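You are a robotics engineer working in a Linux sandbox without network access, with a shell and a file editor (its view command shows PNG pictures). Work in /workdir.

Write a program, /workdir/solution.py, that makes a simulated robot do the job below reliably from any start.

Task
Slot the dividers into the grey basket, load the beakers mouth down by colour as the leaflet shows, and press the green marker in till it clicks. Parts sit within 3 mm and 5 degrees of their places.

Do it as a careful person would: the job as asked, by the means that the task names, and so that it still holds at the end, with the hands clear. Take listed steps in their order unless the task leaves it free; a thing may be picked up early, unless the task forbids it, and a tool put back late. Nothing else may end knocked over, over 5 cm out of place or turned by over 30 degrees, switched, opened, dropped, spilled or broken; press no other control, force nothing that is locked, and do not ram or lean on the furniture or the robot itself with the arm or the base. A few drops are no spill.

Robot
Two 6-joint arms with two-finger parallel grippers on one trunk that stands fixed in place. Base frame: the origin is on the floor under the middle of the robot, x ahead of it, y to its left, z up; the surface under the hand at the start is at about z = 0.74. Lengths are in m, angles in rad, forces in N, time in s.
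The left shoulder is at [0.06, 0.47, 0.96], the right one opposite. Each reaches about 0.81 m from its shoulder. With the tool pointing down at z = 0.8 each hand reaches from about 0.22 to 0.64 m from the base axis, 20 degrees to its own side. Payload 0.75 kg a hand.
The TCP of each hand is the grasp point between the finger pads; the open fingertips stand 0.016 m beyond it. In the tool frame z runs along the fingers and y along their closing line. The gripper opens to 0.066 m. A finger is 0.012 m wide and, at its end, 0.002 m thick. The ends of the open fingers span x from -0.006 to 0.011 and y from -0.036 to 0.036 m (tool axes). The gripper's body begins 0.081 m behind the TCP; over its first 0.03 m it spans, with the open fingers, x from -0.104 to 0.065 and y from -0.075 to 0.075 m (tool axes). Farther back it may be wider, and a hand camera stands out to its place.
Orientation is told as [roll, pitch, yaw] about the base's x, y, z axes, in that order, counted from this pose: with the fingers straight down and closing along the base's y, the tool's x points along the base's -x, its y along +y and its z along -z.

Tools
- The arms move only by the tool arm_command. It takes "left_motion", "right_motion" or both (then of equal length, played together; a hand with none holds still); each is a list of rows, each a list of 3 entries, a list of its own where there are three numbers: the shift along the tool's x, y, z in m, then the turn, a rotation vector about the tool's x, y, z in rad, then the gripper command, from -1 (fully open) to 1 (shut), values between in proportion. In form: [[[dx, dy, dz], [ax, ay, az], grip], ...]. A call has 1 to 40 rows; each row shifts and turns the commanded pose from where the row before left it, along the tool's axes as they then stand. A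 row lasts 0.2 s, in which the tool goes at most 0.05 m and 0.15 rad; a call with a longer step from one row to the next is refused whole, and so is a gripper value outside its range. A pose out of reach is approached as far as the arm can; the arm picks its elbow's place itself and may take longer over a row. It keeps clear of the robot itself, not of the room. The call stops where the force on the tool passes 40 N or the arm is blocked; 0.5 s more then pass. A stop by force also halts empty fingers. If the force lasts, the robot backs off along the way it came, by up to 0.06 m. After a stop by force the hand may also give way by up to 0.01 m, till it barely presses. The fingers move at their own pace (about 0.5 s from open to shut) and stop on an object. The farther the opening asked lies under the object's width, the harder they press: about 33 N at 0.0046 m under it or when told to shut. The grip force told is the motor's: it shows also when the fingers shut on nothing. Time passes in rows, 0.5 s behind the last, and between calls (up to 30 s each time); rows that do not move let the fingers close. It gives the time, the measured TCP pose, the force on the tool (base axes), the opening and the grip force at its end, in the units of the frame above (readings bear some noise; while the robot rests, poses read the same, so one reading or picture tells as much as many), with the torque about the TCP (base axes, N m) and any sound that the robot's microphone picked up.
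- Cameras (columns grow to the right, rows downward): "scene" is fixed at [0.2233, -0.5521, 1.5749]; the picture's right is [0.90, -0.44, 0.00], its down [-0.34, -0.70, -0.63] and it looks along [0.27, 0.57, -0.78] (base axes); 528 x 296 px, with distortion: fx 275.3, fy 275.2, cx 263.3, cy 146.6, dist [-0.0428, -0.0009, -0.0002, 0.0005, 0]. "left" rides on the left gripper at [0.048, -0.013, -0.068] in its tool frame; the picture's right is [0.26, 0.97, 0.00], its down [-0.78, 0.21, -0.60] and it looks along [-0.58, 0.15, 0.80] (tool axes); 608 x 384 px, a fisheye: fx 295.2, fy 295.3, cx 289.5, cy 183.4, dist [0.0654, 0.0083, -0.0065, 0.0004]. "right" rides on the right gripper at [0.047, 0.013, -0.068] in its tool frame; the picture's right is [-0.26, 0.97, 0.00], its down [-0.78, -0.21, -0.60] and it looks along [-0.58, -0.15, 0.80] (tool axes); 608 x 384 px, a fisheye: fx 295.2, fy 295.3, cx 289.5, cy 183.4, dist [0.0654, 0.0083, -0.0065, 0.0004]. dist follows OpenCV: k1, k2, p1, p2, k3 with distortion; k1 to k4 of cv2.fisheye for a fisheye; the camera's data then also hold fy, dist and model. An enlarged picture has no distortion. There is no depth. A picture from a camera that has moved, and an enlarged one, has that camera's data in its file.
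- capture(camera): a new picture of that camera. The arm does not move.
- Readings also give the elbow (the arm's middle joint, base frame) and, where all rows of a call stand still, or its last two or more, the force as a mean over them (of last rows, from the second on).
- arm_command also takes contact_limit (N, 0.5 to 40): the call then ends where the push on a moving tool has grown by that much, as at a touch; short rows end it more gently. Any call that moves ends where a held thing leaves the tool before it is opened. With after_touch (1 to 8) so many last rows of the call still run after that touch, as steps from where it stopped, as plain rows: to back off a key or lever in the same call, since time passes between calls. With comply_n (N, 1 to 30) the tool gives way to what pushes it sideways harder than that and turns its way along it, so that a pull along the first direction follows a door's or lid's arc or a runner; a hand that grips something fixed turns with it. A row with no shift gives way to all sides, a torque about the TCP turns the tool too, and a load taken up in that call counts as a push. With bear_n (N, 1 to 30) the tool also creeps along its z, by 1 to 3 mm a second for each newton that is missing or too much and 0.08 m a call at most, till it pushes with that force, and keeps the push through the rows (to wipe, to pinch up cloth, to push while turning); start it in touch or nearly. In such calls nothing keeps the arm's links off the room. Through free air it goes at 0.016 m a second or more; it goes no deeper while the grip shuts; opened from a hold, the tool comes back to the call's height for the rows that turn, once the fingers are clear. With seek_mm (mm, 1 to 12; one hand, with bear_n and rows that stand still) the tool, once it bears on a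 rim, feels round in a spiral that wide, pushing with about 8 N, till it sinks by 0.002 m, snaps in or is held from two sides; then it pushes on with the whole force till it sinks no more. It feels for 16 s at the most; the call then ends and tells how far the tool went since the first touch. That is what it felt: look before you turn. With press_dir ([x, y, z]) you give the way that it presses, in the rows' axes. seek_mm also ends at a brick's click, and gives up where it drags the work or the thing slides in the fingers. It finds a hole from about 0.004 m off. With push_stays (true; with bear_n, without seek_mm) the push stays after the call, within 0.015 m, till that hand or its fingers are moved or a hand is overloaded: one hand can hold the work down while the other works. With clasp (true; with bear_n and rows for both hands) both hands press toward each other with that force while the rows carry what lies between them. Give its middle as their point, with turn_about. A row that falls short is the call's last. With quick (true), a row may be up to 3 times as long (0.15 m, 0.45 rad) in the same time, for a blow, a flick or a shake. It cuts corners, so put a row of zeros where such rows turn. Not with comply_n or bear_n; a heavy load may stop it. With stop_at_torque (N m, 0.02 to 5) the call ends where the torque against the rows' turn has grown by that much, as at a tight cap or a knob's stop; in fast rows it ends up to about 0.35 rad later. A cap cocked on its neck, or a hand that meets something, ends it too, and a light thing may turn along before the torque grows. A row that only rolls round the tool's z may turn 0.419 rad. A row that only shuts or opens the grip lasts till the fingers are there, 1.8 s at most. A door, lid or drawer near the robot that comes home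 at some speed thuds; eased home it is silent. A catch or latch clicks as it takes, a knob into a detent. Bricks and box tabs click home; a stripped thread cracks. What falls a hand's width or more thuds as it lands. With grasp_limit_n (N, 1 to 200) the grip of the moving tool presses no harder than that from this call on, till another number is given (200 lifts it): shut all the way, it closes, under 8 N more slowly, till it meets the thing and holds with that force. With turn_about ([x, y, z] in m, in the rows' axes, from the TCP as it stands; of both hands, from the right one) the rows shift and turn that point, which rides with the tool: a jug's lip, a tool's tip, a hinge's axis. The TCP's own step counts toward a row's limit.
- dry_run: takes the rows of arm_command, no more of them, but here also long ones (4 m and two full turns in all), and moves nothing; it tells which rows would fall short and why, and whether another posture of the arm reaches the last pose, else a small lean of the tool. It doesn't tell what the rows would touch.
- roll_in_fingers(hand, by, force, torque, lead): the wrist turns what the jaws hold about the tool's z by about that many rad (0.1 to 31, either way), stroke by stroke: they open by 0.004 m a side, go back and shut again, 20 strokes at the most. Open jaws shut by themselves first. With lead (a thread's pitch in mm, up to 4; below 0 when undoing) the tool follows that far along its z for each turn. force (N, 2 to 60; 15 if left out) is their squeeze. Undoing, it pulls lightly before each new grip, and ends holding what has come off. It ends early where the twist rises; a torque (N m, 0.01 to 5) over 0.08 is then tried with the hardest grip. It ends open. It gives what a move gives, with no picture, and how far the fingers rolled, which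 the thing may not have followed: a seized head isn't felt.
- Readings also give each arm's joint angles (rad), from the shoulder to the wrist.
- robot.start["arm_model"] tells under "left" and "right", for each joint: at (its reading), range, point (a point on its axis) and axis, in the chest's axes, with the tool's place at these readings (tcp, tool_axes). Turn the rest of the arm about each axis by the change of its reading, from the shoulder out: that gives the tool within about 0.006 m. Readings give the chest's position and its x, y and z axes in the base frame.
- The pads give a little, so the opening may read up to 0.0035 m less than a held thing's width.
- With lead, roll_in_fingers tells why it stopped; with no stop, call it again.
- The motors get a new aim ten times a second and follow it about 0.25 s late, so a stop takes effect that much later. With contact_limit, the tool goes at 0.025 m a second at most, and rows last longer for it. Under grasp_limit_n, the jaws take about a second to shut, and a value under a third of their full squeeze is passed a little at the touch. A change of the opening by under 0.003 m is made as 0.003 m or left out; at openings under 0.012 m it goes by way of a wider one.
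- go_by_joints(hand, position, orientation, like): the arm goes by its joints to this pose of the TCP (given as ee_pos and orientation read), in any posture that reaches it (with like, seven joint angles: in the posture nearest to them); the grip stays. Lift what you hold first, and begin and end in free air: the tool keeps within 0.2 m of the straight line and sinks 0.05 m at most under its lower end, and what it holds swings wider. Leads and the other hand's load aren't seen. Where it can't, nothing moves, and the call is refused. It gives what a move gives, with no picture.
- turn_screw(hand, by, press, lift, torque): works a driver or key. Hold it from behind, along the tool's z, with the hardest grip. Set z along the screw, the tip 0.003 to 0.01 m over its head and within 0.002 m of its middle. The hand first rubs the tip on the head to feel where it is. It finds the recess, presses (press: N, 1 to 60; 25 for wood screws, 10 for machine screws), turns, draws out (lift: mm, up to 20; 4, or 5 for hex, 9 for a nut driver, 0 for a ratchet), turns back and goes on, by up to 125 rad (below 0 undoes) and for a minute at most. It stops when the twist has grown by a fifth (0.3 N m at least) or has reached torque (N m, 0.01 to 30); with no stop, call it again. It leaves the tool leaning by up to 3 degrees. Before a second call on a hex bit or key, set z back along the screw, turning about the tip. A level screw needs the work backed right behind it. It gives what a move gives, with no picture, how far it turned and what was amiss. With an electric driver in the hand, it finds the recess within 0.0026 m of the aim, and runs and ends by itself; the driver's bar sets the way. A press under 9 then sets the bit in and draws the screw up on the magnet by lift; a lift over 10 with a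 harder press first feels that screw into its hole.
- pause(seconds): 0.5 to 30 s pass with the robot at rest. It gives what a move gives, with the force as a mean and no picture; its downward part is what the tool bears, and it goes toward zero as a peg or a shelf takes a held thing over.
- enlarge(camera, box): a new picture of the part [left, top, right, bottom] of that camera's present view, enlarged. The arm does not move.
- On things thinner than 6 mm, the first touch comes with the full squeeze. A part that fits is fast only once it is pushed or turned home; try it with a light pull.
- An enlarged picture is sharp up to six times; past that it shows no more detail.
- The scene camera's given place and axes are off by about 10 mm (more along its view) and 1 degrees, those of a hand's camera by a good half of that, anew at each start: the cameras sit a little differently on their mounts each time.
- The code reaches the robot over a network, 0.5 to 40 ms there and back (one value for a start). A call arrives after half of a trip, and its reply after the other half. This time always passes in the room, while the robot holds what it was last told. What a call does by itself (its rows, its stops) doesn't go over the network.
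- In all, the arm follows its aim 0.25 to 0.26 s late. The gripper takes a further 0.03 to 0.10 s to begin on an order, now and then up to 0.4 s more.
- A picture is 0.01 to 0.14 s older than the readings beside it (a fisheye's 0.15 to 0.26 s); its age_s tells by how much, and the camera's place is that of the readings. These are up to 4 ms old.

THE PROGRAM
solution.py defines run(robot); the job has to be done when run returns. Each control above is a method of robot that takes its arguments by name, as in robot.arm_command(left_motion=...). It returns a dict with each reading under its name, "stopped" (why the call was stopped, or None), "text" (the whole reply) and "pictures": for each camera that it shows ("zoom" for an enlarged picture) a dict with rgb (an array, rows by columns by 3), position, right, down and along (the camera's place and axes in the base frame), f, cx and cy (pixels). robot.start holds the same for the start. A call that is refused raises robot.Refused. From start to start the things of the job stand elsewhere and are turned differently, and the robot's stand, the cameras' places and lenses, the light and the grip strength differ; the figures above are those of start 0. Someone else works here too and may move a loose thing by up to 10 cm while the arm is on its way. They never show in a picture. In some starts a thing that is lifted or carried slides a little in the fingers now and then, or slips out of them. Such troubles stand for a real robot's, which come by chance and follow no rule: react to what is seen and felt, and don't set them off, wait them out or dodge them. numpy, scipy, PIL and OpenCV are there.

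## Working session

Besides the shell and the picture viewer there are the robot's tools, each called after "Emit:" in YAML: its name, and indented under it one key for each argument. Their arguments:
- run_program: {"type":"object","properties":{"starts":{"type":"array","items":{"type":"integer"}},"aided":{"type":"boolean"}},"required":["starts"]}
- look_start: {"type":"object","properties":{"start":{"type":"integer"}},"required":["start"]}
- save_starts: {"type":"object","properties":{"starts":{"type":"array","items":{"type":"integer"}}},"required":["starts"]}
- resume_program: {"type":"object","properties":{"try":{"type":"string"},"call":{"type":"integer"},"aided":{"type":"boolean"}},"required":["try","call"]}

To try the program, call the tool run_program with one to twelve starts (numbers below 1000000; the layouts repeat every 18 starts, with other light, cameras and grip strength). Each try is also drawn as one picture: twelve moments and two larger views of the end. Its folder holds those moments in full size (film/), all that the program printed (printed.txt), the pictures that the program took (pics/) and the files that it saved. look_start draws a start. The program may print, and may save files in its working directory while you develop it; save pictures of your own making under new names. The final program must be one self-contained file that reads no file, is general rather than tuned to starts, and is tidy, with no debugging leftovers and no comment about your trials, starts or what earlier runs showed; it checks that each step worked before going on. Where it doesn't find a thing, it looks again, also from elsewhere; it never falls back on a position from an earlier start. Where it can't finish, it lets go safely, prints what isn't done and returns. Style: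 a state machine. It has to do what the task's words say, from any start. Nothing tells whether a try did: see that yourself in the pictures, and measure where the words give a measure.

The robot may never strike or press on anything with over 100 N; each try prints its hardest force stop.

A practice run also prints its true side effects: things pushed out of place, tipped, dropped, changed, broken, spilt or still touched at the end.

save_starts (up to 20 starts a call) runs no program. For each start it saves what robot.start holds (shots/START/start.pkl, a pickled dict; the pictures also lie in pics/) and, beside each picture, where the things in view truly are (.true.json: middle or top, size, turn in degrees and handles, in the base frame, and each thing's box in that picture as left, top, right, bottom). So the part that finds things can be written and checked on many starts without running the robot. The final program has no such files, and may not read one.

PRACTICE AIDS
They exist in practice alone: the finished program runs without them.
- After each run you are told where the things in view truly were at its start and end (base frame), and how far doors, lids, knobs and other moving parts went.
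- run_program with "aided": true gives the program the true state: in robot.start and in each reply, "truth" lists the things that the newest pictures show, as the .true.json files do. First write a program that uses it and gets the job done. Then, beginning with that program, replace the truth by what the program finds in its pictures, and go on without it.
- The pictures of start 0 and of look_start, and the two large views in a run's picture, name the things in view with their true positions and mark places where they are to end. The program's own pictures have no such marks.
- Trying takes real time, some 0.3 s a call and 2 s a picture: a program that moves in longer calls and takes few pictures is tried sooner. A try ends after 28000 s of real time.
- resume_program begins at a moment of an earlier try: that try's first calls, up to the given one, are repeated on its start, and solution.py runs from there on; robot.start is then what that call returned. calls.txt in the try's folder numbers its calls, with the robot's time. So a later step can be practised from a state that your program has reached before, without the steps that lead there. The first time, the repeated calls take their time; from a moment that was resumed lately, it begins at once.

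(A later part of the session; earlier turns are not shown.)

```bash
cd /workdir && cat src/p4_arm.py
```

```text
# ----------------------------------------------------------------------------------------------
# Arms
# ----------------------------------------------------------------------------------------------

LINK = 0.303
WRIST_TO_TCP = 0.2
WRIST_REACH = 0.602
JOINT_STIFFNESS = np.array([43.0, 265.0, 227.0, 10.4, 37.0, 10.4])
OPEN_GAP = 0.066


class Trouble(Exception):
    """A step did not go as it should."""


class Slipped(Trouble):
    """What the hand held has left it."""


class Chain:
    """The kinematics of one arm, from the robot's own model."""

    USED = [0, 1, 3, 4, 5, 6]

    def __init__(self, model, chest):
        self.at, self.limits = np.array(model['at'])[self.USED], np.array(model['range'])[self.USED]
        self.points = np.array(model['point'])[self.USED] + chest
        self.axes = unit(np.array(model['axis'])[self.USED])
        self.home = pose(Rotation.from_matrix(np.transpose(model['tool_axes'])).as_matrix(), chest + model['tcp'])
        self.shoulder = self.points[1]

    def _walk(self, q):
        T, frames = np.eye(4), []
        for R, point in zip(rot(self.axes * (q - self.at)[:, None]), self.points):
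            frames.append(T)
            T = T @ pose(R, point - R @ point)
        return T @ self.home, np.array(frames)

    def tool(self, q):
        return self._walk(q)[0]

    def jacobian(self, q):
        T, frames = self._walk(q)
        axes = np.einsum('kij,kj->ki', frames[:, :3, :3], self.axes)
        points = np.einsum('kij,kj->ki', frames[:, :3, :3], self.points) + frames[:, :3, 3]
        return T, np.hstack([np.cross(axes, T[:3, 3] - points), axes]).T

    def solve(self, goal, q):
        """The joint angles near q that come closest to a pose, and how far they miss it."""
        for _ in range(25):
            T, J = self.jacobian(q)
            error = np.r_[goal[:3, 3] - T[:3, 3], rotvec(goal @ inverse(T))]
            if np.abs(error).max() < 2e-6:
                break
            step = np.linalg.solve(J.T @ J + 1e-6 * np.eye(6), J.T @ error)
            q = q + step / max(1, np.abs(step).max() / 0.25)
            q[2] = max(q[2], 0.24)
        return q, np.abs(error).max()

    def to_polar(self, T):
        """Bearing, radius and height of the wrist; then the tool's swing and spin against that bearing."""
        x, y, z = apply(T, [0, 0, -WRIST_TO_TCP]) - self.shoulder
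        bearing = np.arctan2(y, x)
        local = rot(-bearing * UP) @ T[:3, :3] @ TOOL_DOWN
        axis = np.cross(UP, local[:, 2])
        swing = unit(axis) * np.arctan2(np.linalg.norm(axis), local[2, 2])
        return np.array([bearing, np.hypot(x, y), z, swing[0], swing[1], yaw_of(rot(-swing) @ local)])

    def from_polar(self, polar):
        bearing, radius, height, swing_x, swing_y, spin = polar
        R = rot(bearing * UP) @ rot([swing_x, swing_y, 0]) @ rot(spin * UP) @ TOOL_DOWN
        return pose(R, self.shoulder + radius * heading(bearing) + height * UP + WRIST_TO_TCP * R[:, 2])

    def _wrist(self, T):
        """Bearing, elevation and distance of the wrist from the shoulder, and how much farther it could go."""
        x, y, z = np.moveaxis(T[..., :3, 3] - WRIST_TO_TCP * T[..., :3, 2] - self.shoulder, -1, 0)
        elevation, distance = np.arctan2(z, np.hypot(x, y)), np.sqrt(x * x + y * y + z * z)
        reach = np.minimum(WRIST_REACH, 2 * LINK * np.cos(np.maximum(0.21 - elevation, 0)))
        return np.arctan2(y, x), elevation, distance, reach - distance

    def spare(self, T):
        return self._wrist(T)[3]

    def posture(self, T):
        """The forearm's roll, the wrist's bend and the hand's spin at any array of poses."""
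        bearing, elevation, distance, _ = self._wrist(T)
        slope = (elevation - np.arccos(np.minimum(distance / (2 * LINK), 1)))[..., None]
        forearm, axis = heading(bearing) * np.cos(slope) + UP * np.sin(slope), T[..., :3, 2]
        hinge = unit(np.cross(forearm, axis))
        roll = np.arccos(np.clip((hinge * heading(bearing + np.pi / 2)).sum(-1), -1, 1))
        spin = np.arctan2((hinge * T[..., :3, 0]).sum(-1), (hinge * T[..., :3, 1]).sum(-1))
        return roll, np.arccos(np.clip((forearm * axis).sum(-1), -1, 1)), spin

    def slack(self, T):
        """How much farther than these poses the wrist could go; below zero they are out of reach."""
        bearing, elevation, distance, spare = self._wrist(T)
        roll, bend, spin = self.posture(T)
        easy = (roll < 1.3) & (bend > 0.4) & (bend < 2.05) & (np.abs(spin) < 2.85 - 0.35 * roll)
        return np.where(easy & (np.abs(bearing) < 1.75) & (distance * np.cos(elevation) > 0.2), spare, -1.0)

    def lean_in(self, T, pivot, spare=0.002):
        """The pose T, leant towards the shoulder about a pivot just as far as the reach demands."""
        axis = unit(np.cross(pivot - self.shoulder, UP))
        for angle in np.arange(0, 0.6, 0.004):
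            leant = about(pivot, pose(rot(angle * axis))) @ T
            if self.spare(leant) >= spare:
                break
        return leant


class Friction:
    """Learns how far each joint stays behind its command: a sag, and a band against its way of moving."""

    BAND = np.radians([0.10, 0.85, 0.36, 0.15, 0.2, 0.2])
    SCATTER = np.radians([0.08, 0.12, 0.15, 0.13, 0.15, 0.14])

    def __init__(self):
        self.state = np.column_stack([np.zeros(6), self.BAND])
        self.spread = np.array([np.diag([band, 0.25 * band]) ** 2 for band in self.BAND])

    def lag(self, way):
        return self.state[:, 0] + way * self.state[:, 1]

    def loosen(self, travel):
        self.spread[:, 0, 0] += (self.BAND * (0.04 + np.minimum(1.2 * travel, 0.7))) ** 2

    def learn(self, lag, way, sliding):
        surprise = lag - self.lag(way)
        for joint in np.flatnonzero((way != 0) & (sliding | (way * surprise > -self.SCATTER))):
            h, spread = np.array([1, way[joint]]), self.spread[joint]
            gain = spread @ h / (h @ spread @ h + self.SCATTER[joint] ** 2)
            change = surprise[joint] if sliding[joint] else surprise[joint] + way[joint] * self.SCATTER[joint]
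            self.state[joint] += gain * change
            self.spread[joint] = spread - np.outer(gain, h @ spread)


class Arm:
    """Moves a hand to true poses, allowing for the joints' offsets and friction."""

    def __init__(self, robot, side):
        start = robot.start
        self.robot, self.side = robot, side
        self.chain = Chain(start['arm_model'][side], np.array(start['chest position']))
        self.offsets, self.grip, self.sounds = np.zeros(6), -1.0, []
        self.load = self.hold = None
        self._take(start)
        self.lens = View(start['pictures'][side])
        self.mount = self.finger_mount = self.told_mount = inverse(self.tool) @ self.lens.pose
        self.command = self.q.copy()
        self.friction = Friction()

    tool = property(lambda self: self.chain.tool(self.q + self.offsets))
    camera = property(lambda self: self.tool @ self.mount)
    gap = property(lambda self: self.reply[self.side + '_finger_gap'])
    holds = property(lambda self: self.load is not None and self.gap > max(0.0012, self.load.width - 0.008))

    def spine(self):
        """Points along the hand and the forearm."""
        tcp, wrist = apply(self.tool, [[0, 0, 0], [0, 0, -WRIST_TO_TCP]])
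        return np.vstack([np.linspace(tcp, wrist, 4), np.linspace(wrist, self.reply[self.side + '_elbow'], 4)])

    def _take(self, reply):
        self.reply = reply
        R = Rotation.from_euler('xyz', reply[self.side + '_orientation']).as_matrix() @ TOOL_DOWN
        rough = np.array(reply[self.side + '_joint angles'])[Chain.USED]
        self.q = self.chain.solve(pose(R, reply[self.side + '_ee_pos']), rough)[0]
        if reply.get('heard'):
            self.sounds.append(reply['heard'])
        if self.load:
            self.load.T = self.tool @ self.hold

    def _check_load(self):
        if self.load and not self.holds:
            raise Slipped(f'the {self.load.name} has left the {self.side} hand')

    def _send(self, rows, **options):
        self._take(self.robot.arm_command(**{self.side + '_motion': rows}, **options))
        note('lag', self.side, self.q, self.command, self.reply[self.side + '_ft_force'], self.reply[self.side + '_wrist_torque'])
        stopped = bool(self.reply['stopped']) or 'short by' in self.reply['text']
        if stopped:
            self.command = self.q + self.friction.lag(0)
            self.friction.loosen(1)
        self._check_load()
        return not stopped

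    def _joint_path(self, path):
        q, angles = self.q + self.offsets, []
        for T in path:
            q, miss = self.chain.solve(T, q)
            read = q - self.offsets
            if miss > 0.001 or np.any(read < self.chain.limits[:, 0]) or np.any(read > self.chain.limits[:, 1]):
                raise Trouble(f'a pose is out of the {self.side} arm\'s reach')
            angles.append(read)
        return angles

    def follow(self, path, free=True, rest=1, **options):
        """Leads the tool through true poses, one a row, and tells whether it got through them all.

        Free moves, which touch nothing, also teach the arm how far its joints lag.
        """
        angles = self._joint_path(path)
        rows, last = [], self.chain.tool(self.command)
        way, farthest, turning = np.zeros(6), self.q, self.q
        for q in angles:
            moving = (np.abs(q - farthest) > 7e-4) | ((q - farthest) * way > 0)
            turning = np.where(moving & (np.sign(q - farthest) != way), farthest, turning)
            way, farthest = np.where(moving, np.sign(q - farthest), way), np.where(moving, q, farthest)
            self.command = q + self.friction.lag(way)
            self.command[2] = max(self.command[2], 0.26)
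            T = self.chain.tool(self.command)
            rows += self._rows(inverse(last) @ T)
            last = T
        rows += self._rows(np.eye(4)) * rest
        self.friction.loosen(np.abs(angles[-1] - self.q)[:3].max())
        for first in range(0, len(rows), 40):
            if not self._send(rows[first:first + 40], **options):
                return False
        if free:
            self.friction.learn(self.command - self.q, way, (self.q - turning) * way > 0.0015)
        return True

    def _rows(self, step):
        way, turn = step[:3, 3], rotvec(step)
        count = int(max(np.linalg.norm(way) / 0.049, np.linalg.norm(turn) / 0.148)) + 1
        return [[(rot(-turn * i / count) @ way / count).tolist(), (turn / count).tolist(), float(self.grip)]
                for i in range(count)]

    def _go(self, path, **options):
        if not self.follow(path, **options):
            raise Trouble(f'the {self.side} arm was stopped on its way')

    def line(self, goal, step=0.012, **options):
        """Goes straight to a pose."""
        start = self.tool
        way, angles = goal[:3, 3] - start[:3, 3], rotvec(goal @ inverse(start))
        count = int(max(np.linalg.norm(way) / step, np.linalg.norm(angles) / (5 * step))) + 1
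        self._go([between(start, goal, k / count) for k in range(1, count + 1)], **options)

    def hoist(self, T, height, step=0.012, **options):
        """Goes straight up or down to some height above the pose T, leaning only where the reach demands it."""
        now = self.tool[2, 3] - T[2, 3]
        self._go([self.above(T, h) for h in np.linspace(now, height, int(abs(height - now) / step) + 2)[1:]], **options)

    def swing(self, goal, step=0.04):
        """Goes to a pose on an arc round the shoulder, without dipping, starting and ending gently."""
        start = self.tool
        a, b = self.chain.to_polar(start), self.chain.to_polar(goal)
        change, length = b - a, np.linalg.norm(goal[:3, 3] - start[:3, 3])
        angle = max(np.linalg.norm(change[3:5]), abs(change[5] + change[0]), abs(change[5]))
        count, path = int(max(length / step, angle / (3.2 * step))) + 2, []
        for s in 0.5 - 0.5 * np.cos(np.arange(1, count) / count * np.pi):
            polar = a + s * change
            polar[2] += max(0, start[2, 3] + s * (goal[2, 3] - start[2, 3]) - self.chain.from_polar(polar)[2, 3])
            polar[1] = min(polar[1], np.sqrt(WRIST_REACH ** 2 - polar[2] ** 2))
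            path.append(self.chain.from_polar(polar))
        self._go(path + [goal])

    def above(self, T, height):
        """The pose T, raised by some height and leant in if it would be out of reach there."""
        raised = shift(0, 0, height) @ T
        return self.chain.lean_in(raised, raised[:3, 3] - 0.05 * UP)

    def miss(self, goal, point=PINCH):
        """How far the tool is from a pose: the shift of a point in its frame and the turn, in the base's axes."""
        return np.r_[apply(goal, point) - apply(self.tool, point), rotvec(goal @ inverse(self.tool))]

    def _jacobian(self, point):
        tool, J = self.chain.jacobian(self.q + self.offsets)
        J[:3] += np.cross(J[3:].T, tool[:3, :3] @ point).T
        return J

    def settle(self, goal, points=(PINCH,), level=0.0008, height=0.002, tries=7):
        """Corrects the tool's pose in free air, sparing the joints, until some points in its frame are at their goals."""
        weight = np.array([0.0002, 0.0002, 0.0008, 0.008, 0.008, 0.005] * len(points)) ** -2
        for attempt in range(tries + 1):
            errors = np.array([self.miss(goal, point) for point in points])
            worst = max(np.hypot(*errors.T[:2]).max() / level, np.abs(errors[:, 2]).max() / height,
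                        np.linalg.norm(errors[0, 3:]) / 0.02)
            there = worst < 1 + max(0, attempt - 3) / 5
            if there or attempt == tries:
                say('  settle', attempt, errors[:, :3].ravel() * 1e3)
                return there
            J = np.vstack([self._jacobian(point) for point in points])
            change = np.linalg.solve(J.T @ (J * weight[:, None]) + np.eye(6) / 0.015 ** 2, J.T @ (weight * errors.ravel()))
            self.follow([self.chain.tool(self.q + self.offsets + change)])

    def lower(self, goal, point=PINCH, step=0.007, within=0.001, most=0.008):
        """Sinks straight to a pose in short steps, pressing lightly at most, and tells whether it got there."""
        extra = 0.0
        for _ in range(40):
            height = -self.miss(goal, point)[2]
            if height < within:
                return True
            wanted = max(height - step, 0)
            if extra > most or not self.follow([shift(0, 0, wanted - extra) @ goal], free=False):
                break
            extra = max(extra + np.clip(0.6 * (-self.miss(goal, point)[2] - wanted), -0.002, 0.003), -0.002)
        return False

    def push(self, goal, force, point=PINCH, rows=4):
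        """Bears straight down with a force at the pose goal, by leading each joint as far as it will yield."""
        strain = self._jacobian(point)[2] * -force / JOINT_STIFFNESS
        target = self._joint_path([goal])[0] + strain + self.friction.lag(np.tanh(strain / Friction.BAND))
        poses = [self.chain.tool(self.command + s * (target - self.command)) for s in np.linspace(0, 1, rows + 1)]
        self.command = target
        return self._send(sum((self._rows(inverse(a) @ b) for a, b in zip(poses, poses[1:])), []) + self._rows(np.eye(4)))

    def relax(self):
        """Takes the strain out of the joints, so that the hand stays where it is when it lets go."""
        self.push(self.tool, 0.0, rows=2)

    def wait(self, seconds=0.5):
        self._take(self.robot.pause(seconds=seconds))

    def set_gap(self, gap, squeeze=200):
        self.grip, self.load = float(np.clip(1 - 2 * gap / OPEN_GAP, -1, 1)), None
        self._send(self._rows(np.eye(4)), grasp_limit_n=squeeze)

    def bear(self, part, T):
        """Notes that the fingers hold a part, which is at the pose T now."""
        self.load, self.hold, part.T = part, inverse(self.tool) @ T, T

    def frame(self, points):
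        """The box of this hand's picture that holds some points, or None if enlarging would not pay."""
        uv, size = self.lens.project(apply(inverse(self.camera), points)), self.lens.size
        low, high = np.clip(uv.min(0) - 12, 0, size), np.clip(uv.max(0) + 12, 0, size)
        half = np.minimum(np.maximum((high - low) / 2, max(52, 0.3 * np.max(high - low))), size / 2)
        middle = np.clip((low + high) / 2, half, size - half)
        return np.int32(np.r_[middle - half, middle + half]).tolist() if half.max() < 190 else None

    def look(self, points=None):
        """A picture from this hand's camera with the fingers masked, enlarged round some points if any are given."""
        self.wait()
        self._check_load()
        box = None if points is None else self.frame(points)
        if box is None:
            view = View(self.robot.capture(camera=self.side)['pictures'][self.side])
        else:
            view = View(self.robot.enlarge(camera=self.side, box=box)['pictures']['zoom'])
        view.arm, view.q, view.pose = self, self.q, self.camera
        block_fingers(view, self.mount, self.gap)
        return view


class Calibration:
    """Finds the joints' offsets and the cameras' mounts from the hands' views of the basket.

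    The unknowns are twelve for each arm and the basket's (x, y, yaw).
    """

    ARM_SIGMA = np.r_[np.radians([1.2, 0.5, 0.6, 2.5, 1.2, 1.5]), [0.0004] * 3, [0.006] * 3]
    FIT_SIGMA = np.r_[[0.0002] * 3, [0.0012] * 3]

    def __init__(self, arms, basket):
        self.arms, self.sightings = list(arms), []
        self.x = np.r_[np.zeros(24), basket[0, 3], basket[1, 3], yaw_of(basket)]
        self._solve()

    basket = property(lambda self: flat_pose(*self.x[24:]))

    def _columns(self, arm):
        return np.r_[12 * self.arms.index(arm) + np.arange(12), 24, 25, 26]

    def _error(self, arm, q, T):
        """How a sighting differs from the basket's expected pose, and the slope of that."""
        x, basket = self.x[self._columns(arm)], self.basket
        tool, J = arm.chain.jacobian(q + x[:6])
        error = pose_vector(inverse(tool @ small_pose(x[6:12]) @ arm.finger_mount @ T) @ basket)
        twists = np.hstack([J, np.kron(np.eye(2), tool[:3, :3])])
        twists[:3] += np.cross(twists[3:].T, basket[:3, 3] - tool[:3, 3]).T
        return error, np.kron(np.eye(2), basket[:3, :3].T) @ np.hstack([-twists, np.eye(6)[:, [0, 1, 5]]])

    def _expected_spread(self, view):
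        J, columns = self._error(view.arm, view.q, inverse(view.pose) @ self.basket)[1], self._columns(view.arm)
        return J @ self.covariance[np.ix_(columns, columns)] @ J.T

    def _fit_spread(self, fit):
        return 9 * np.linalg.inv(fit.information + np.eye(6)) + np.diag(self.FIT_SIGMA ** 2)

    def doubt(self, view):
        """How far the basket may lie from where a view should show it: shift and turn."""
        sigma = np.sqrt(np.diag(self._expected_spread(view)))
        return np.clip(2.5 * sigma[:3].max(), 0.003, 0.03), max(2 * sigma[3:].max(), 0.01)

    def surprise(self, view, fit):
        """How many standard deviations a fit lies from the basket's expected pose."""
        error = self._error(view.arm, view.q, fit.T)[0]
        return np.sqrt(error @ np.linalg.solve(self._fit_spread(fit) + self._expected_spread(view), error))

    def add(self, view, fit):
        self.sightings.append((view.arm, view.q, fit.T, np.linalg.inv(self._fit_spread(fit))))
        self._solve()

    def _solve(self):
        prior = np.r_[self.ARM_SIGMA, self.ARM_SIGMA, 0.05, 0.05, 0.3] ** -2
        for _ in range(3):
            H, pull = np.diag(prior), np.r_[-prior[:24] * self.x[:24], 0, 0, 0]
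            for arm, q, T, weight in self.sightings:
                (error, J), columns = self._error(arm, q, T), self._columns(arm)
                weight = weight / (1 + error @ weight @ error / 60)
                H[np.ix_(columns, columns)] += J.T @ weight @ J
                pull[columns] -= J.T @ weight @ error
            self.covariance = np.linalg.inv(H)
            self.x = self.x + self.covariance @ pull
        for arm, x in zip(self.arms, self.x[:24].reshape(2, 12)):
            arm.offsets, arm.mount = x[:6], small_pose(x[6:]) @ arm.finger_mount
```

```bash
cd /workdir && cat src/p5_plan.py
```

```text
# ----------------------------------------------------------------------------------------------
# Planning
# ----------------------------------------------------------------------------------------------

# A finger's cross-sections in the tool's frame: z, its span along x and how far it stands out from the pad.
FINGER_SECTIONS = ((0.016, -0.004, 0.008, 0.0025), (0.002, -0.007, 0.011, 0.008), (-0.012, -0.011, 0.015, 0.014),
                   (-0.025, -0.016, 0.023, 0.019), (-0.037, -0.020, 0.027, 0.024), (-0.06, -0.026, 0.022, 0.03))
HAND_BODY = np.array([(x, y, z) for x, z in ((0.055, -0.063), (0.065, -0.077)) for y in np.linspace(-0.04, 0.04, 5)]
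                     + [(x, y, -0.081) for x in (-0.033, 0, 0.033) for y in np.linspace(-0.075, 0.075, 7)]
                     + [(x, y, -0.097) for x in (-0.104, -0.07) for y in (-0.028, 0, 0.028)])
TALLEST = TABLE + FLOOR + BEAKER_PROFILE[-1][1]
RELAY_COST = 3.0
BASKET_LEEWAY = (0.042, 0.42)


class Seat:
    """The place of one part, in the basket's frame."""

    def __init__(self, name, T):
        self.name, self.T = name, T

    def error(self, part, basket):
        """How far the part's middle is from its place here, and by what angle it is turned from that."""
        T = inverse(basket.T @ self.T) @ part.T
        spin = 0 if isinstance(part, Round) else wrap(yaw_of(T), np.pi)
        return np.linalg.norm(apply(T, part.middle) - part.middle), np.hypot(lean_of(T), spin)

    def holds(self, part, basket):
        return (part.name == self.name and all(np.less(self.error(part, basket), part.tolerance))
                and (not isinstance(part, Marker) or part.clicked))


SEATS = ([Seat('black divider', flat_pose(0, k * CELL_PITCH[1], 0, FLOOR)) for k in (0.5, -0.5)]
         + [Seat('white divider', flat_pose(k * CELL_PITCH[0], 0, np.pi / 2, FLOOR)) for k in (0.5, -0.5)]
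         + [Seat(colour + ' beaker', flat_pose(*(CELL_PITCH * [column, row]), 0, FLOOR))
            for colour, row in (('blue', 1), ('yellow', 0), ('red', -1)) for column in (-1, 0, 1)]
         + [Seat('green marker', shift(SOCKET))])


class Move:
    """One carry: the tool's pose in the part's frame, and the part's poses where it is taken and where it goes."""

    def __init__(self, arm, part, grasp, start, end, seat=None):
        self.arm, self.part, self.grasp, self.start, self.end, self.seat = arm, part, grasp, start, end, seat
        self.opening, self.width = part.opening, part.width


def hand_points(gap):
    fingers = [(x, side * (gap / 2 + y), z) for z, back, front, thick in FINGER_SECTIONS
               for x in np.linspace(back, front, 3) for y in (thick / 6, thick / 2, thick) for side in (-1, 1)]
    return np.vstack([fingers, HAND_BODY])


def hand_room(poses, gap, obstacles):
    """How far the hand stays from the table and the obstacles at each of some poses."""
    points = np.einsum('kij,nj->kni', poses[:, :3, :3], hand_points(gap)) + poses[:, None, :3, 3]
    room = points[..., 2] - TABLE
    for part in obstacles:
        corners = part.corners(0.025)
        near = np.all((points > corners.min(0)) & (points < corners.max(0)), -1)
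        room[near] = np.minimum(room[near], part.clearance(points[near]))
    return room.min(1)


def shortfall(value, wanted):
    return np.maximum(1 - value / wanted, 0) ** 2


def stance_costs(arm, poses, gap, obstacles, spare=0.0):
    """How awkward it is to work at each of an array of tool poses; infinite where it cannot be done."""
    slack = np.minimum(arm.chain.slack(poses) - spare, arm.chain.slack(shift(0, 0, 0.055) @ poses))
    roll, bend, spin = arm.chain.posture(poses)
    room = np.zeros(slack.shape)
    room[slack >= 0] = hand_room(poses[slack >= 0], gap, obstacles)
    tilt = np.arccos(np.clip(-poses[..., 2, 2], -1, 1))
    cost = ((tilt / 0.5) ** 2 + 0.1 * spin ** 2 + 0.5 * roll ** 2 + shortfall(bend, 0.8)
            + 0.8 * shortfall(slack, 0.025) + 3 * shortfall(room, 0.012))
    return np.where(room > 0.0025, cost, np.inf)


class Stances:
    """The best way for an arm to hold a part at a pose, for each of some grasps."""

    def __init__(self, arm, part, T, obstacles, grasps=None, spare=0.0):
        self.arm, self.part = arm, part
        self.grasps = np.array([tool_pose(part.pinch, 0, tilt) for tilt in part.tilts] if grasps is None else grasps)
        turned = np.array([T @ turn(angle) for angle in part.turns])
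        costs = stance_costs(arm, turned @ self.grasps[:, None], part.opening, [p for p in obstacles if p is not part], spare)
        self.cost, self.poses = costs.min(1), turned[costs.argmin(1)]

    def cost_to(self, end):
        return np.min(self.cost + end.cost)

    def move_to(self, end, seat=None):
        k = np.argmin(self.cost + end.cost)
        return Move(self.arm, self.part, self.grasps[k], self.poses[k], end.poses[k], seat)


def needed_tilt(arm, points):
    """About how far the hand must be tilted to reach some points."""
    distance = np.linalg.norm((points - arm.chain.shoulder)[..., :2], axis=-1)
    return np.arcsin(np.clip((distance - 0.582) / WRIST_TO_TCP, 0, 1))


@functools.cache
def seat_grasps(seat):
    """Tool poses in the basket's frame that hold a divider in its seat, or the marker beside the loaded beakers."""
    kind = Divider if 'divider' in seat.name else Marker
    poses = np.array([seat.T @ turn(angle) @ tool_pose(kind.pinch, 0, tilt) for tilt in kind.tilts for angle in kind.turns])
    basket = shift(TABLE * UP)
    load = [Beaker('red', basket @ other.T) for other in SEATS if 'beaker' in other.name and kind is Marker]
    return poses[hand_room(basket @ poses, kind.opening, load + [Basket(basket)]) > 0.003]


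def wall_grasps():
    """Tool poses in the basket's frame, and openings, that pinch the top of a wall or the boss."""
    x, y = BASKET_HALF - WALL / 2
    spots = ([(side * x, along, np.pi / 2, 0.024) for side in (-1, 1) for along in (-0.07, 0, 0.07)]
             + [(along, side * y, 0, 0.024) for side in (-1, 1) for along in (-0.075, 0.075)]
             + [(0, y, 0, 0.024), (0, SOCKET[1] - 0.002, np.pi / 2, 0.048)])
    return [(np.array([tool_pose(np.array([x, y, RIM - 0.008]), yaw + back, tilt)
                       for back in (0, np.pi) for tilt in np.arange(-2, 7) * 0.1]), gap) for x, y, yaw, gap in spots]


class Planner:
    """Chooses which hand takes which part where, and where the basket should stand for that."""

    def __init__(self, scene):
        self.scene = scene

    def stances(self, arm, part, T, grasps=None):
        spare = 0.006 if isinstance(part, Marker) else 0.0
        return Stances(arm, part, T, self.scene.parts, grasps, spare)

    def takes(self, arm, part):
        """Ways to take a part where it is; a divider just out of reach is taken with a slight lean."""
        T = part.T
        stances = self.stances(arm, part, T)
        if isinstance(part, Divider) and stances.cost.min() > 3:
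            side = np.sign(apply(inverse(T), arm.chain.shoulder)[1])
            for lean in np.arange(1, 10) * 0.03:
                leant = self.stances(arm, part, T @ about(part.pinch, pose(rot([-side * lean, 0, 0]))))
                better = leant.cost + 20 * lean < stances.cost
                stances.cost[better], stances.poses[better] = leant.cost[better] + 20 * lean, leant.poses[better]
        return stances

    def free_spots(self, part, middle, count):
        """Poses on the bare table, well clear of everything, that are nearest to a point."""
        grid = np.array([(x, y, TABLE + 0.01) for x in np.arange(0.26, 0.56, 0.02) for y in np.arange(-0.38, 0.4, 0.02)])
        room = np.min([other.clearance(grid) for other in self.scene.parts if other is not part], 0)
        score = np.linalg.norm(grid[:, :2] - middle, axis=1) + 0.3 * shortfall(room, 0.09)
        score[room < 0.055] = np.inf
        spots = np.array([flat_pose(x, y, 0) for x, y, _ in grid])
        return best_apart(spots, -score, count, 0.035)

    def next_move(self, parts, seats):
        """The first carry of the easiest way to bring parts to seats, by way of the table if need be."""
        scene, sample = self.scene, parts[0]
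        takes = {(arm, part): self.takes(arm, part) for arm in scene.arms for part in parts}
        puts = {(arm, part, seat): self.stances(arm, part, scene.basket.T @ seat.T)
                for arm in scene.arms for part in parts for seat in seats}
        spots = self.free_spots(None, (0.36, 0.0), 8) if isinstance(sample, Beaker) else []
        stops = [{arm: Stances(arm, sample, T, scene.parts) for arm in scene.arms} for T in spots]

        def best_way(part, seat):
            ways = [(takes[arm, part].cost_to(puts[arm, part, seat]), takes[arm, part], puts[arm, part, seat], seat)
                    for arm in scene.arms]
            ways += [(RELAY_COST + takes[first, part].cost_to(stop[first]) + stop[second].cost_to(puts[second, part, seat]),
                      takes[first, part], stop[first], None)
                     for stop in stops for first, second in itertools.product(scene.arms, repeat=2)]
            return min(ways, key=lambda way: way[0])

        ways = {(part, seat): best_way(part, seat) for part in parts for seat in seats}
        count = min(len(parts), len(seats))
        pairings = [list(zip(some, chosen)) for some in itertools.permutations(parts, count)
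                    for chosen in itertools.combinations(seats, count)]
        pairs = min(pairings, key=lambda pairs: sum(min(ways[pair][0], 100) for pair in pairs))
        possible = [ways[pair] + (pair[1],) for pair in pairs if np.isfinite(ways[pair][0])]
        if not possible:
            return None
        _, take, put, seat, _ = max(possible, key=lambda way: (way[3] is not None and way[1].part.relayed, self.depth(way[4])))
        return take.move_to(put, seat)

    def berth(self, arm, T, liked):
        """The pose T for the part in a hand, turned the way that suits the hand, or None if no way will do."""
        part, grasp = arm.load, inverse(arm.hold)
        obstacles = [other for other in self.scene.parts if other is not part]
        nearest = max((T @ turn(angle) for angle in part.turns), key=lambda turned: turned[:3, 0] @ liked[:3, 0])
        tool = nearest @ grasp
        if arm.chain.slack(tool) > -part.overreach and hand_room(tool[None], part.opening, obstacles)[0] > -0.002:
            return nearest
        stances = Stances(arm, part, T, obstacles, [grasp])
        return stances.poses[0] if np.isfinite(stances.cost[0]) else None

    def move_on(self, arm, seats):
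        """Where the part that a hand holds can go as it is held: to one of the seats, or else onto the table."""
        part, basket = arm.load, self.scene.basket
        places = [(basket.T @ seat.T, seat) for seat in sorted(seats, key=self.depth, reverse=True) if seat.name == part.name]
        if isinstance(part, Beaker):
            places += [(T, None) for T in self.free_spots(part, (0.36, 0.0), 25)]
        for T, seat in places:
            stances = Stances(arm, part, T, self.scene.parts, [inverse(arm.hold)])
            if np.isfinite(stances.cost[0]):
                return Move(arm, part, stances.grasps[0], part.T, stances.poses[0], seat)
        return None

    def depth(self, seat):
        """How far a seat lies from the nearer shoulder; the far ones are filled first."""
        return min(np.linalg.norm(apply(self.scene.basket.T, seat.T[:3, 3]) - arm.chain.shoulder) for arm in self.scene.arms)

    def strains(self, baskets, seats):
        """How hard the seats are to reach with the basket at each of some poses; above 1 it is better moved."""
        left, worst = self.scene.left.chain, np.zeros(len(baskets))
        for seat in seats:
            if 'beaker' in seat.name:
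                strain = np.min([needed_tilt(arm, (baskets @ seat.T)[:, :3, 3]) for arm in self.scene.arms], 0) / 0.55
            else:
                poses = baskets[:, None] @ seat_grasps(seat)
                slack = np.minimum(left.slack(poses) - 0.008, left.slack(shift(0, 0, 0.055) @ poses) - 0.002)
                tilt = np.arccos(np.clip(-poses[..., 2, 2], -1, 1))
                strain = np.where(slack > 0, tilt / 0.5 + 0.5 * shortfall(slack, 0.015), 3 - 5 * np.maximum(slack, -0.2)).min(1)
            worst = np.maximum(worst, strain)
        return worst

    def basket_move(self, seats, least):
        """A drag that brings the seats into easier reach, if their strain is above least and there is one."""
        start, home = self.scene.basket.T, self.scene.basket_home
        now = self.strains(start[None], seats)[0]
        if now <= least:
            return None
        shifts = [(0, 0)] + list(itertools.product((0.022, BASKET_LEEWAY[0], 0.07, 0.1, 0.14), np.arange(16) * np.pi / 8))
        ways = np.array([(*way, angle) for way in shifts for angle in np.arange(-6, 7) * BASKET_LEEWAY[1] / 4])
        goals = np.array([shift(length * heading(way)) @ home @ turn(angle) for length, way, angle in ways])
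        beyond = np.maximum(ways[:, 0] / BASKET_LEEWAY[0], np.abs(ways[:, 2]) / BASKET_LEEWAY[1])
        moves = inverse(start) @ goals
        costs = (np.maximum(self.strains(goals, seats), 0.6) + 2 * np.linalg.norm(moves[:, :2, 3], axis=1)
                 + 0.3 * np.abs(moves[:, 1, 0]) + (beyond > 1.01) * (0.8 + 0.2 * beyond))
        for k in np.argsort(costs)[:np.sum(costs < now - 0.1)]:
            move = self.clear_way(goals[k]) and self.drag_to(goals[k])
            if move:
                return move
        return None

    def clear_way(self, goal):
        """Whether the basket can slide to a pose without meeting anything or going farther back."""
        scene, start = self.scene, self.scene.basket.T
        outline = Edges()
        outline.rectangle([0, 0, 0.01], [BASKET_HALF[0], 0, 0], [0, BASKET_HALF[1], 0], 0.02, UP)
        outline = np.vstack([outline.point, box_corners([[*-BASKET_HALF, 0.01], [*BASKET_HALF, 0.01]]), box_corners(BOSS)])
        points = np.array([apply(between(start, goal, share), outline) for share in np.linspace(0, 1, 5)])
        if points[..., 0].max() > points[0, :, 0].max() + 0.002 or points[-1, :, 0].min() < min(0.22, points[0, :, 0].min()):
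            return False
        for part in scene.parts:
            if part is not scene.basket and not scene.in_basket(part):
                room = part.clearance(points).min(1) - (0.022 if isinstance(part, Marker) else 0)
                if room.min() < min(0.012, room[0] - 0.001):
                    return False
        return True

    def drag_to(self, goal):
        scene, best, lowest = self.scene, None, np.inf
        outside = [part for part in scene.parts if part is not scene.basket and not scene.in_basket(part)]
        inside = [part for part in scene.parts if scene.in_basket(part)]
        for arm, (grasps, gap) in itertools.product([arm for arm in scene.arms if not arm.holds], wall_grasps()):
            costs = (stance_costs(arm, scene.basket.T @ grasps, gap, outside + inside, 0.005)
                     + stance_costs(arm, goal @ grasps, gap, outside, 0.005))
            spins = [arm.chain.posture(T @ grasps)[2] for T in (scene.basket.T, goal)]
            costs[np.abs(spins[0] - spins[1]) > 2] = np.inf
            if costs.min() < lowest:
                best, lowest = Move(arm, scene.basket, grasps[costs.argmin()], scene.basket.T, goal), costs.min()
                best.opening, best.width = gap, gap - 0.0175
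        return best
```

```bash
cd /workdir && cat src/p6_scene.py
```

```text
# ----------------------------------------------------------------------------------------------
# Looking at the table
# ----------------------------------------------------------------------------------------------

SAFE_HEIGHT = 0.96
BEAKER_COLOURS = ('blue', 'yellow', 'red')

# Ways to look at a point: the camera's distance, the hand's yaw against the point's bearing, and its tilt.
VANTAGES = np.array(list(itertools.product(np.arange(0.16, 0.5, 0.02), np.arange(-12, 13) * 0.15, np.arange(-3, 11) * 0.1)))
CALIBRATION_VANTAGES = ((0.36, 0, 0), (0.30, 0.7, 0.2), (0.27, 1.5, 0), (0.32, 0, 0.45), (0.28, -1.4, 0.1), (0.26, -0.7, 0),
                        (0.32, 0.3, 0.2), (0.32, -1.0, 0.3), (0.34, 1.1, 0.3))
SCAN_SPOTS = np.array([(x, y, TABLE + 0.04) for y in (-0.29, -0.08, 0.14, 0.34, 0.54) for x in (0.37, 0.57)])


class Scene:
    """The two arms, and what their cameras have found on the table."""

    def __init__(self, robot):
        self.arms = self.left, self.right = Arm(robot, 'left'), Arm(robot, 'right')
        self.basket, self.basket_home, self.stand, self.things = Basket(np.eye(4)), None, None, []

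    @property
    def parts(self):
        return [self.basket] + self.things + [self.stand] * (self.stand is not None)

    def named(self, name):
        return [part for part in self.things if part.name == name]

    def other(self, arm):
        return self.right if arm is self.left else self.left

    def nearer_arm(self, point):
        return self.left if point[1] > 0 else self.right

    def is_held(self, part):
        return any(arm.load is part for arm in self.arms)

    def over_basket(self, point):
        x, y, _ = apply(inverse(self.basket.T), point)
        return abs(x) < BASKET_HALF[0] and BOSS[0, 1] * (abs(x) < BOSS[1, 0]) - BASKET_HALF[1] * (abs(x) >= BOSS[1, 0]) < y < BASKET_HALF[1]

    def in_basket(self, part):
        return part in self.things and not self.is_held(part) and self.over_basket(part.place)

    def on_stand(self, part):
        return (self.stand is not None and isinstance(part, Divider) and not self.is_held(part)
                and self.stand.clearance(part.place) < 0.005)

    def shift_base(self, base, T):
        """Gives the basket or the stand a new pose; what it bears goes along."""
        for part in list(filter(self.in_basket if base is self.basket else self.on_stand, self.things)):
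            part.T = T @ inverse(base.T) @ part.T
        base.T = T

    # -- Moving about ---------------------------------------------------------------------------

    def rise(self, arm):
        if arm.tool[2, 3] < SAFE_HEIGHT - 0.012:
            arm.hoist(arm.tool, SAFE_HEIGHT - arm.tool[2, 3], 0.016)

    def travel(self, arm, T, height=0.0):
        """Goes to some height above the pose T, by way of the safe height unless it is nearly there."""
        goal = arm.above(T, height)
        miss = arm.miss(goal)
        if np.hypot(*miss[:2]) < 0.025 and np.linalg.norm(miss[3:]) < 0.3:
            return arm.line(goal)
        self.rise(arm)
        arm.swing(arm.above(T, max(height, SAFE_HEIGHT - T[2, 3])))
        if goal[2, 3] < SAFE_HEIGHT - 0.003:
            arm.hoist(T, height, 0.016)

    def park(self, arm):
        goal = tool_pose(arm.chain.shoulder + [0.3, 0, 0.04], 0, 0)
        if np.linalg.norm(arm.miss(goal)[:3]) > 0.04:
            self.travel(arm, goal)

    def vantages(self, arm, target):
        """The tool's poses for all ways to look at a point, and which of them are in reach and clear of everything."""
        distance, yaw, tilt = VANTAGES.T
        x, y, _ = target - arm.chain.shoulder
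        R = rot(np.outer(yaw + np.arctan2(y, x), UP)) @ rot(np.outer(tilt, [0, -1, 0])) @ TOOL_DOWN
        sight = unit(arm.mount[:3, 2] - 0.3 * arm.mount[:3, 1])
        poses = np.tile(np.eye(4), (len(R), 1, 1))
        poses[:, :3, :3], poses[:, :3, 3] = R, target - distance[:, None] * (R @ sight) - R @ arm.mount[:3, 3]
        hand = poses[:, None, :3, 3] - np.array([0, 0.1, 0.2])[:, None] * R[:, None, :, 2]
        apart = np.linalg.norm(hand[:, :, None] - self.other(arm).spine(), axis=-1).min((1, 2))
        return poses, (arm.chain.slack(poses) > 0.008) & (poses[:, 2, 3] > 0.90) & (poses[:, 0, 3] < 0.6) & (apart > 0.2)

    def take_vantage(self, arm, poses, costs):
        if not np.isfinite(costs.min()):
            raise Trouble(f'the {arm.side} arm has no place to look from')
        self.travel(arm, poses[costs.argmin()])

    def aim(self, arm, target, distance, yaw=0.0, tilt=0.0):
        """Points the camera at a target, as nearly in the given way as can be."""
        poses, possible = self.vantages(arm, target)
        costs = (((VANTAGES - [distance, yaw, tilt]) / [0.05, 0.4, 0.2]) ** 2).sum(1)
        self.take_vantage(arm, poses, np.where(possible, costs, np.inf))

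    def aim_across(self, arm, plate, slant):
        """Points the camera at the face of an upright plate, from some angle above the level."""
        poses, possible = self.vantages(arm, plate[:3, 3])
        eyes = unit(apply(inverse(plate), (poses @ arm.mount)[:, :3, 3]))
        distance, yaw, _ = VANTAGES.T
        costs = ((eyes[:, 0] / 0.3) ** 2 + ((np.arcsin(eyes[:, 2]) - slant) / 0.15) ** 2 + ((distance - 0.28) / 0.1) ** 2
                 + 0.3 * yaw ** 2)
        self.take_vantage(arm, poses, np.where(possible, costs, np.inf))

    def look(self, arm, points=None):
        """A picture from a hand's camera with both hands masked."""
        view, other = arm.look(points), self.other(arm)
        into = inverse(view.pose) @ other.tool
        block_fingers(view, inverse(into), other.gap)
        view.block(view.outline(apply(into, np.vstack([HAND_BODY, HAND_BODY[::3] - 0.12 * UP]))))
        return view

    # -- Calibration ----------------------------------------------------------------------------

    def find_mount(self, arm):
        """Fits the camera's mount to the open fingers, against several backgrounds if need be."""
        fits = []
        arm.set_gap(OPEN_GAP)
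        for yaw, height in ((0, 0.07), (0.9, 0.03), (-0.9, 0.03), (1.8, 0.09), (-1.8, 0.09)):
            self.travel(arm, tool_pose(arm.chain.shoulder + [0.34, 0, height], yaw, 0.2))
            view = arm.look()
            view.blocked[:] = 0
            fits.append(fit_mount(view, arm.told_mount, arm.gap))
            if sum(fit.match > 0.88 for fit in fits) >= 2:
                break
        best, second = sorted(fits, key=lambda fit: -fit.match)[:2]
        say('mount', arm.side, np.array([f.match for f in fits]))
        if best.match < 0.6:
            raise Trouble(f'the {arm.side} camera does not show its fingers')
        arm.mount = arm.finger_mount = inverse(between(best.T, second.T, 0.5 * (second.match > 0.8)))

    def search_basket(self, arm, near):
        """Looks for the basket round a point; gives the view that shows it and the fit."""
        for x, y, yaw in ((0, 0, 0), (0, 0.1, 0.5), (0, -0.1, -0.5), (0.08, 0, -0.9), (-0.1, 0, 0.9)):
            self.aim(arm, near + [x, y, 0], 0.38, yaw)
            view = self.look(arm)
            fits = [self.fit_basket_at(view, flat_pose(*spot[:2], spot[2] + quarter))
                    for spot in Basket.candidates(view) for quarter in (0, np.pi / 2)]
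            say('search basket', ['%.2f %d' % (fit.match, fit.count) for fit in fits])
            fits = [fit for fit in fits if Basket.good(fit)]
            if fits:
                return view, max(fits, key=lambda fit: fit.match)
        raise Trouble('the basket is not to be seen')

    def fit_basket_at(self, view, T):
        """Fits the basket, with what it holds, near a rough pose or that pose turned round."""
        before = self.basket.T
        self.shift_base(self.basket, T if (inverse(before) @ T)[0, 0] > 0 else T @ HALF_TURN)
        fit = self.basket.fit(view, inverse(view.pose) @ self.basket.T, list(filter(self.in_basket, self.things)), 0.024, 0.05)
        self.shift_base(self.basket, before)
        return fit

    def calibrate_arm(self, arm, calibration, count):
        """Views the basket from several postures; gives the evidence that its boss is where it is thought to be."""
        evidence, missed = [], 0
        for vantage in CALIBRATION_VANTAGES:
            self.aim(arm, calibration.basket[:3, 3], *vantage)
            view = self.look(arm)
            fit = self.basket.fit(view, inverse(view.pose) @ calibration.basket, [], *calibration.doubt(view))
            say('calibrate', arm.side, '%.2f %d surprise %.1f' % (fit.match, fit.count, calibration.surprise(view, fit)))
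            if Basket.good(fit) and calibration.surprise(view, fit) < 8:
                calibration.add(view, fit)
                evidence.append(self.basket.boss_evidence(view, fit.T, []))
            else:
                missed += 1
            if len(evidence) == count:
                self.park(arm)
                return sum(evidence)
            if missed == 3:
                break
        raise Trouble(f'the {arm.side} arm could not be calibrated on the basket')

    def calibrate(self):
        """Calibrates both arms on the basket, which must stay where it is meanwhile."""
        for arm in self.arms:
            self.park(arm)
        for arm in self.arms:
            if arm.finger_mount is arm.told_mount:
                self.find_mount(arm)
        view, fit = self.search_basket(self.left, np.array([0.46, 0.08, TABLE]))
        calibration = Calibration(self.arms, view.pose @ fit.T)
        calibration.add(view, fit)
        evidence = sum(self.calibrate_arm(arm, calibration, count) for arm, count in ((self.left, 6), (self.right, 6), (self.left, 1)))
        if abs(evidence) < 1:
            raise Trouble('the basket\'s boss is not to be seen')
        self.basket.T = self.basket_home = calibration.basket if evidence > 0 else calibration.basket @ HALF_TURN
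        self.basket.body += self.basket.boss

    # -- Keeping track --------------------------------------------------------------------------

    def sight_basket(self, view, doubts=(0.003, 0.02), move=True):
        """Fits the basket near its pose, and then takes the basket's word for the view's pose."""
        for doubt in doubts:
            fit = self.basket.fit(view, inverse(view.pose) @ self.basket.T, self.parts, doubt, 0.004)
            say('  basket', view.arm.side, '%.2f %d' % (fit.match, fit.count), pose_vector(inverse(self.basket.T) @ view.pose @ fit.T) * 1e3)
            if Basket.good(fit):
                if move:
                    self.shift_base(self.basket, levelled(view.pose @ fit.T))
                view.pose = self.basket.T @ inverse(fit.T)
                return True
        return False

    def find_basket(self, arm):
        """Finds the basket again with a free hand, wherever it has got to."""
        self.park(self.other(arm))
        self.aim(arm, self.basket.place, 0.32)
        view = self.look(arm)
        if not self.sight_basket(view):
            view, fit = self.search_basket(arm, self.basket.place)
            T = levelled(view.pose @ fit.T)
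            self.basket_home = T @ inverse(self.basket.T) @ self.basket_home
            self.shift_base(self.basket, T)
            self.sight_basket(view)
        return view

    def sight_stand(self, view):
        T, fit = self.stand.locate(view, self.parts, 0.006, 0.02)
        say('  stand %.2f %d' % (fit.match, fit.count), pose_vector(inverse(self.stand.T) @ T) * 1e3)
        if Stand.good(fit):
            self.shift_base(self.stand, levelled(T))
        return Stand.good(fit)

    def sight(self, view, part, reach=0.006):
        """Fits a part that stands near its pose, and tells whether it is there."""
        before = part.T
        T, fit = part.locate(view, self.parts, reach, *part.play)
        part.T = flat_pose(*apply(T, part.pinch)[:2], yaw_of(T), before[2, 3])
        there = part.good(fit) and part.coloured(view, self.parts)[1] > 0.6
        say('  sight', part.name, '%.2f %d' % (fit.match, fit.count), np.array(part.coloured(view, self.parts)), pose_vector(inverse(before) @ part.T) * 1e3, there)
        note('part', part.name, before, part.T, view.pose)
        if not there:
            part.T = before
        return there

    def sight_load(self, view, arm, free):
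        """Fits the part in a hand, and corrects the hold by those of its shifts and turns that the view is trusted with."""
        part = arm.load
        T, fit = part.locate_held(view, self.parts, 0.0006)
        seen = arm.camera @ fit.T if view.arm is arm else T
        change = pose_vector(about(-part.pinch, inverse(part.T) @ seen))
        say('  held', view.arm.side, '%.2f %d' % (fit.match, fit.count), change * 1e3)
        note('part', part.name, part.T, T, view.pose)
        if part.good(fit):
            arm.bear(part, part.T @ about(part.pinch, small_pose(change * free)))
        return part.good(fit)

    def review(self, view):
        """Forgets the beakers and the marker where a view shows that they are gone, and takes in those that are new."""
        for part in list(self.things):
            if isinstance(part, Round) and not self.is_held(part):
                seen, share = part.coloured(view, self.parts)
                if seen > 0.6 and share < 0.6 and not self.sight(view, part, 0.012):
                    say('gone', part.name, part.place * 1e3)
                    self.things.remove(part)
        kinds = [(functools.partial(Beaker, colour), TABLE, 3) for colour in BEAKER_COLOURS] + [(Marker, TABLE + BLOCK_HEIGHT, 1)]
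        found = [make(T) for make, floor, count in kinds for T in make(np.eye(4)).candidates(view, floor, count + 1)]
        for part in sorted(found, key=lambda part: np.linalg.norm(part.place - view.pose[:3, 3])):
            known = self.named(part.name)
            if any(other.clearance(part.place + part.middle) < 0.01 for other in known):
                continue
            if self.over_basket(part.place):
                part.T = shift(FLOOR * UP) @ part.T
            if self.sight(view, part, 0.012):
                say('found', part.name, part.place * 1e3)
                self.things = [other for other in self.things if self.is_held(other) or self.in_basket(other)
                               or other.clearance(part.place + part.middle) > 0.008] + [part]

    def forget_stand(self):
        self.things, self.stand = [part for part in self.things if not self.on_stand(part)], None

    def read_stand(self, arm, near):
        """Looks at the stand from above, and at which divider is in which of its clips."""
        self.park(self.other(arm))
        for yaw in (0, 0.8, -0.8):
            self.aim(arm, near, 0.33, yaw, -0.2)
            view = self.look(arm)
            stand, match = Stand.find(view)
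            say('read stand %.2f' % match, stand and [part.colour for part in stand.stock(view)])
            if match > 0.84:
                self.forget_stand()
                self.stand, stock = stand, stand.stock(view)
                self.things += [part for part in stock if part.colour == 'black'
                                or part.good(part.locate(view, stock, 0.002, *part.play)[1])]
            if not stand or not self.lacks_dividers():
                return
            near = stand.place

    def lacks_dividers(self):
        return any('divider' in name for name in self.lacking())

    def lacking(self):
        """The names of the parts of which too few are known."""
        names = [seat.name for seat in SEATS]
        return [name for name in dict.fromkeys(names) if len(self.named(name)) < names.count(name)]

    def scan(self, near, yaw):
        """Looks over the table, beginning near a point, until all parts are found."""
        spots, stand_read = list(SCAN_SPOTS), False
        while spots and self.lacking():
            near = spots.pop(np.argmin([np.linalg.norm(spot - near) for spot in spots]))
            arm = self.nearer_arm(near)
            self.park(self.other(arm))
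            self.aim(arm, near, 0.36, yaw)
            view = self.look(arm)
            self.review(view)
            if self.lacks_dividers() and not stand_read:
                stand, match = Stand.find(view)
                say('stand %.2f' % match)
                if match > 0.6:
                    self.read_stand(self.left, stand.place)
                    stand_read = self.stand is not None
```

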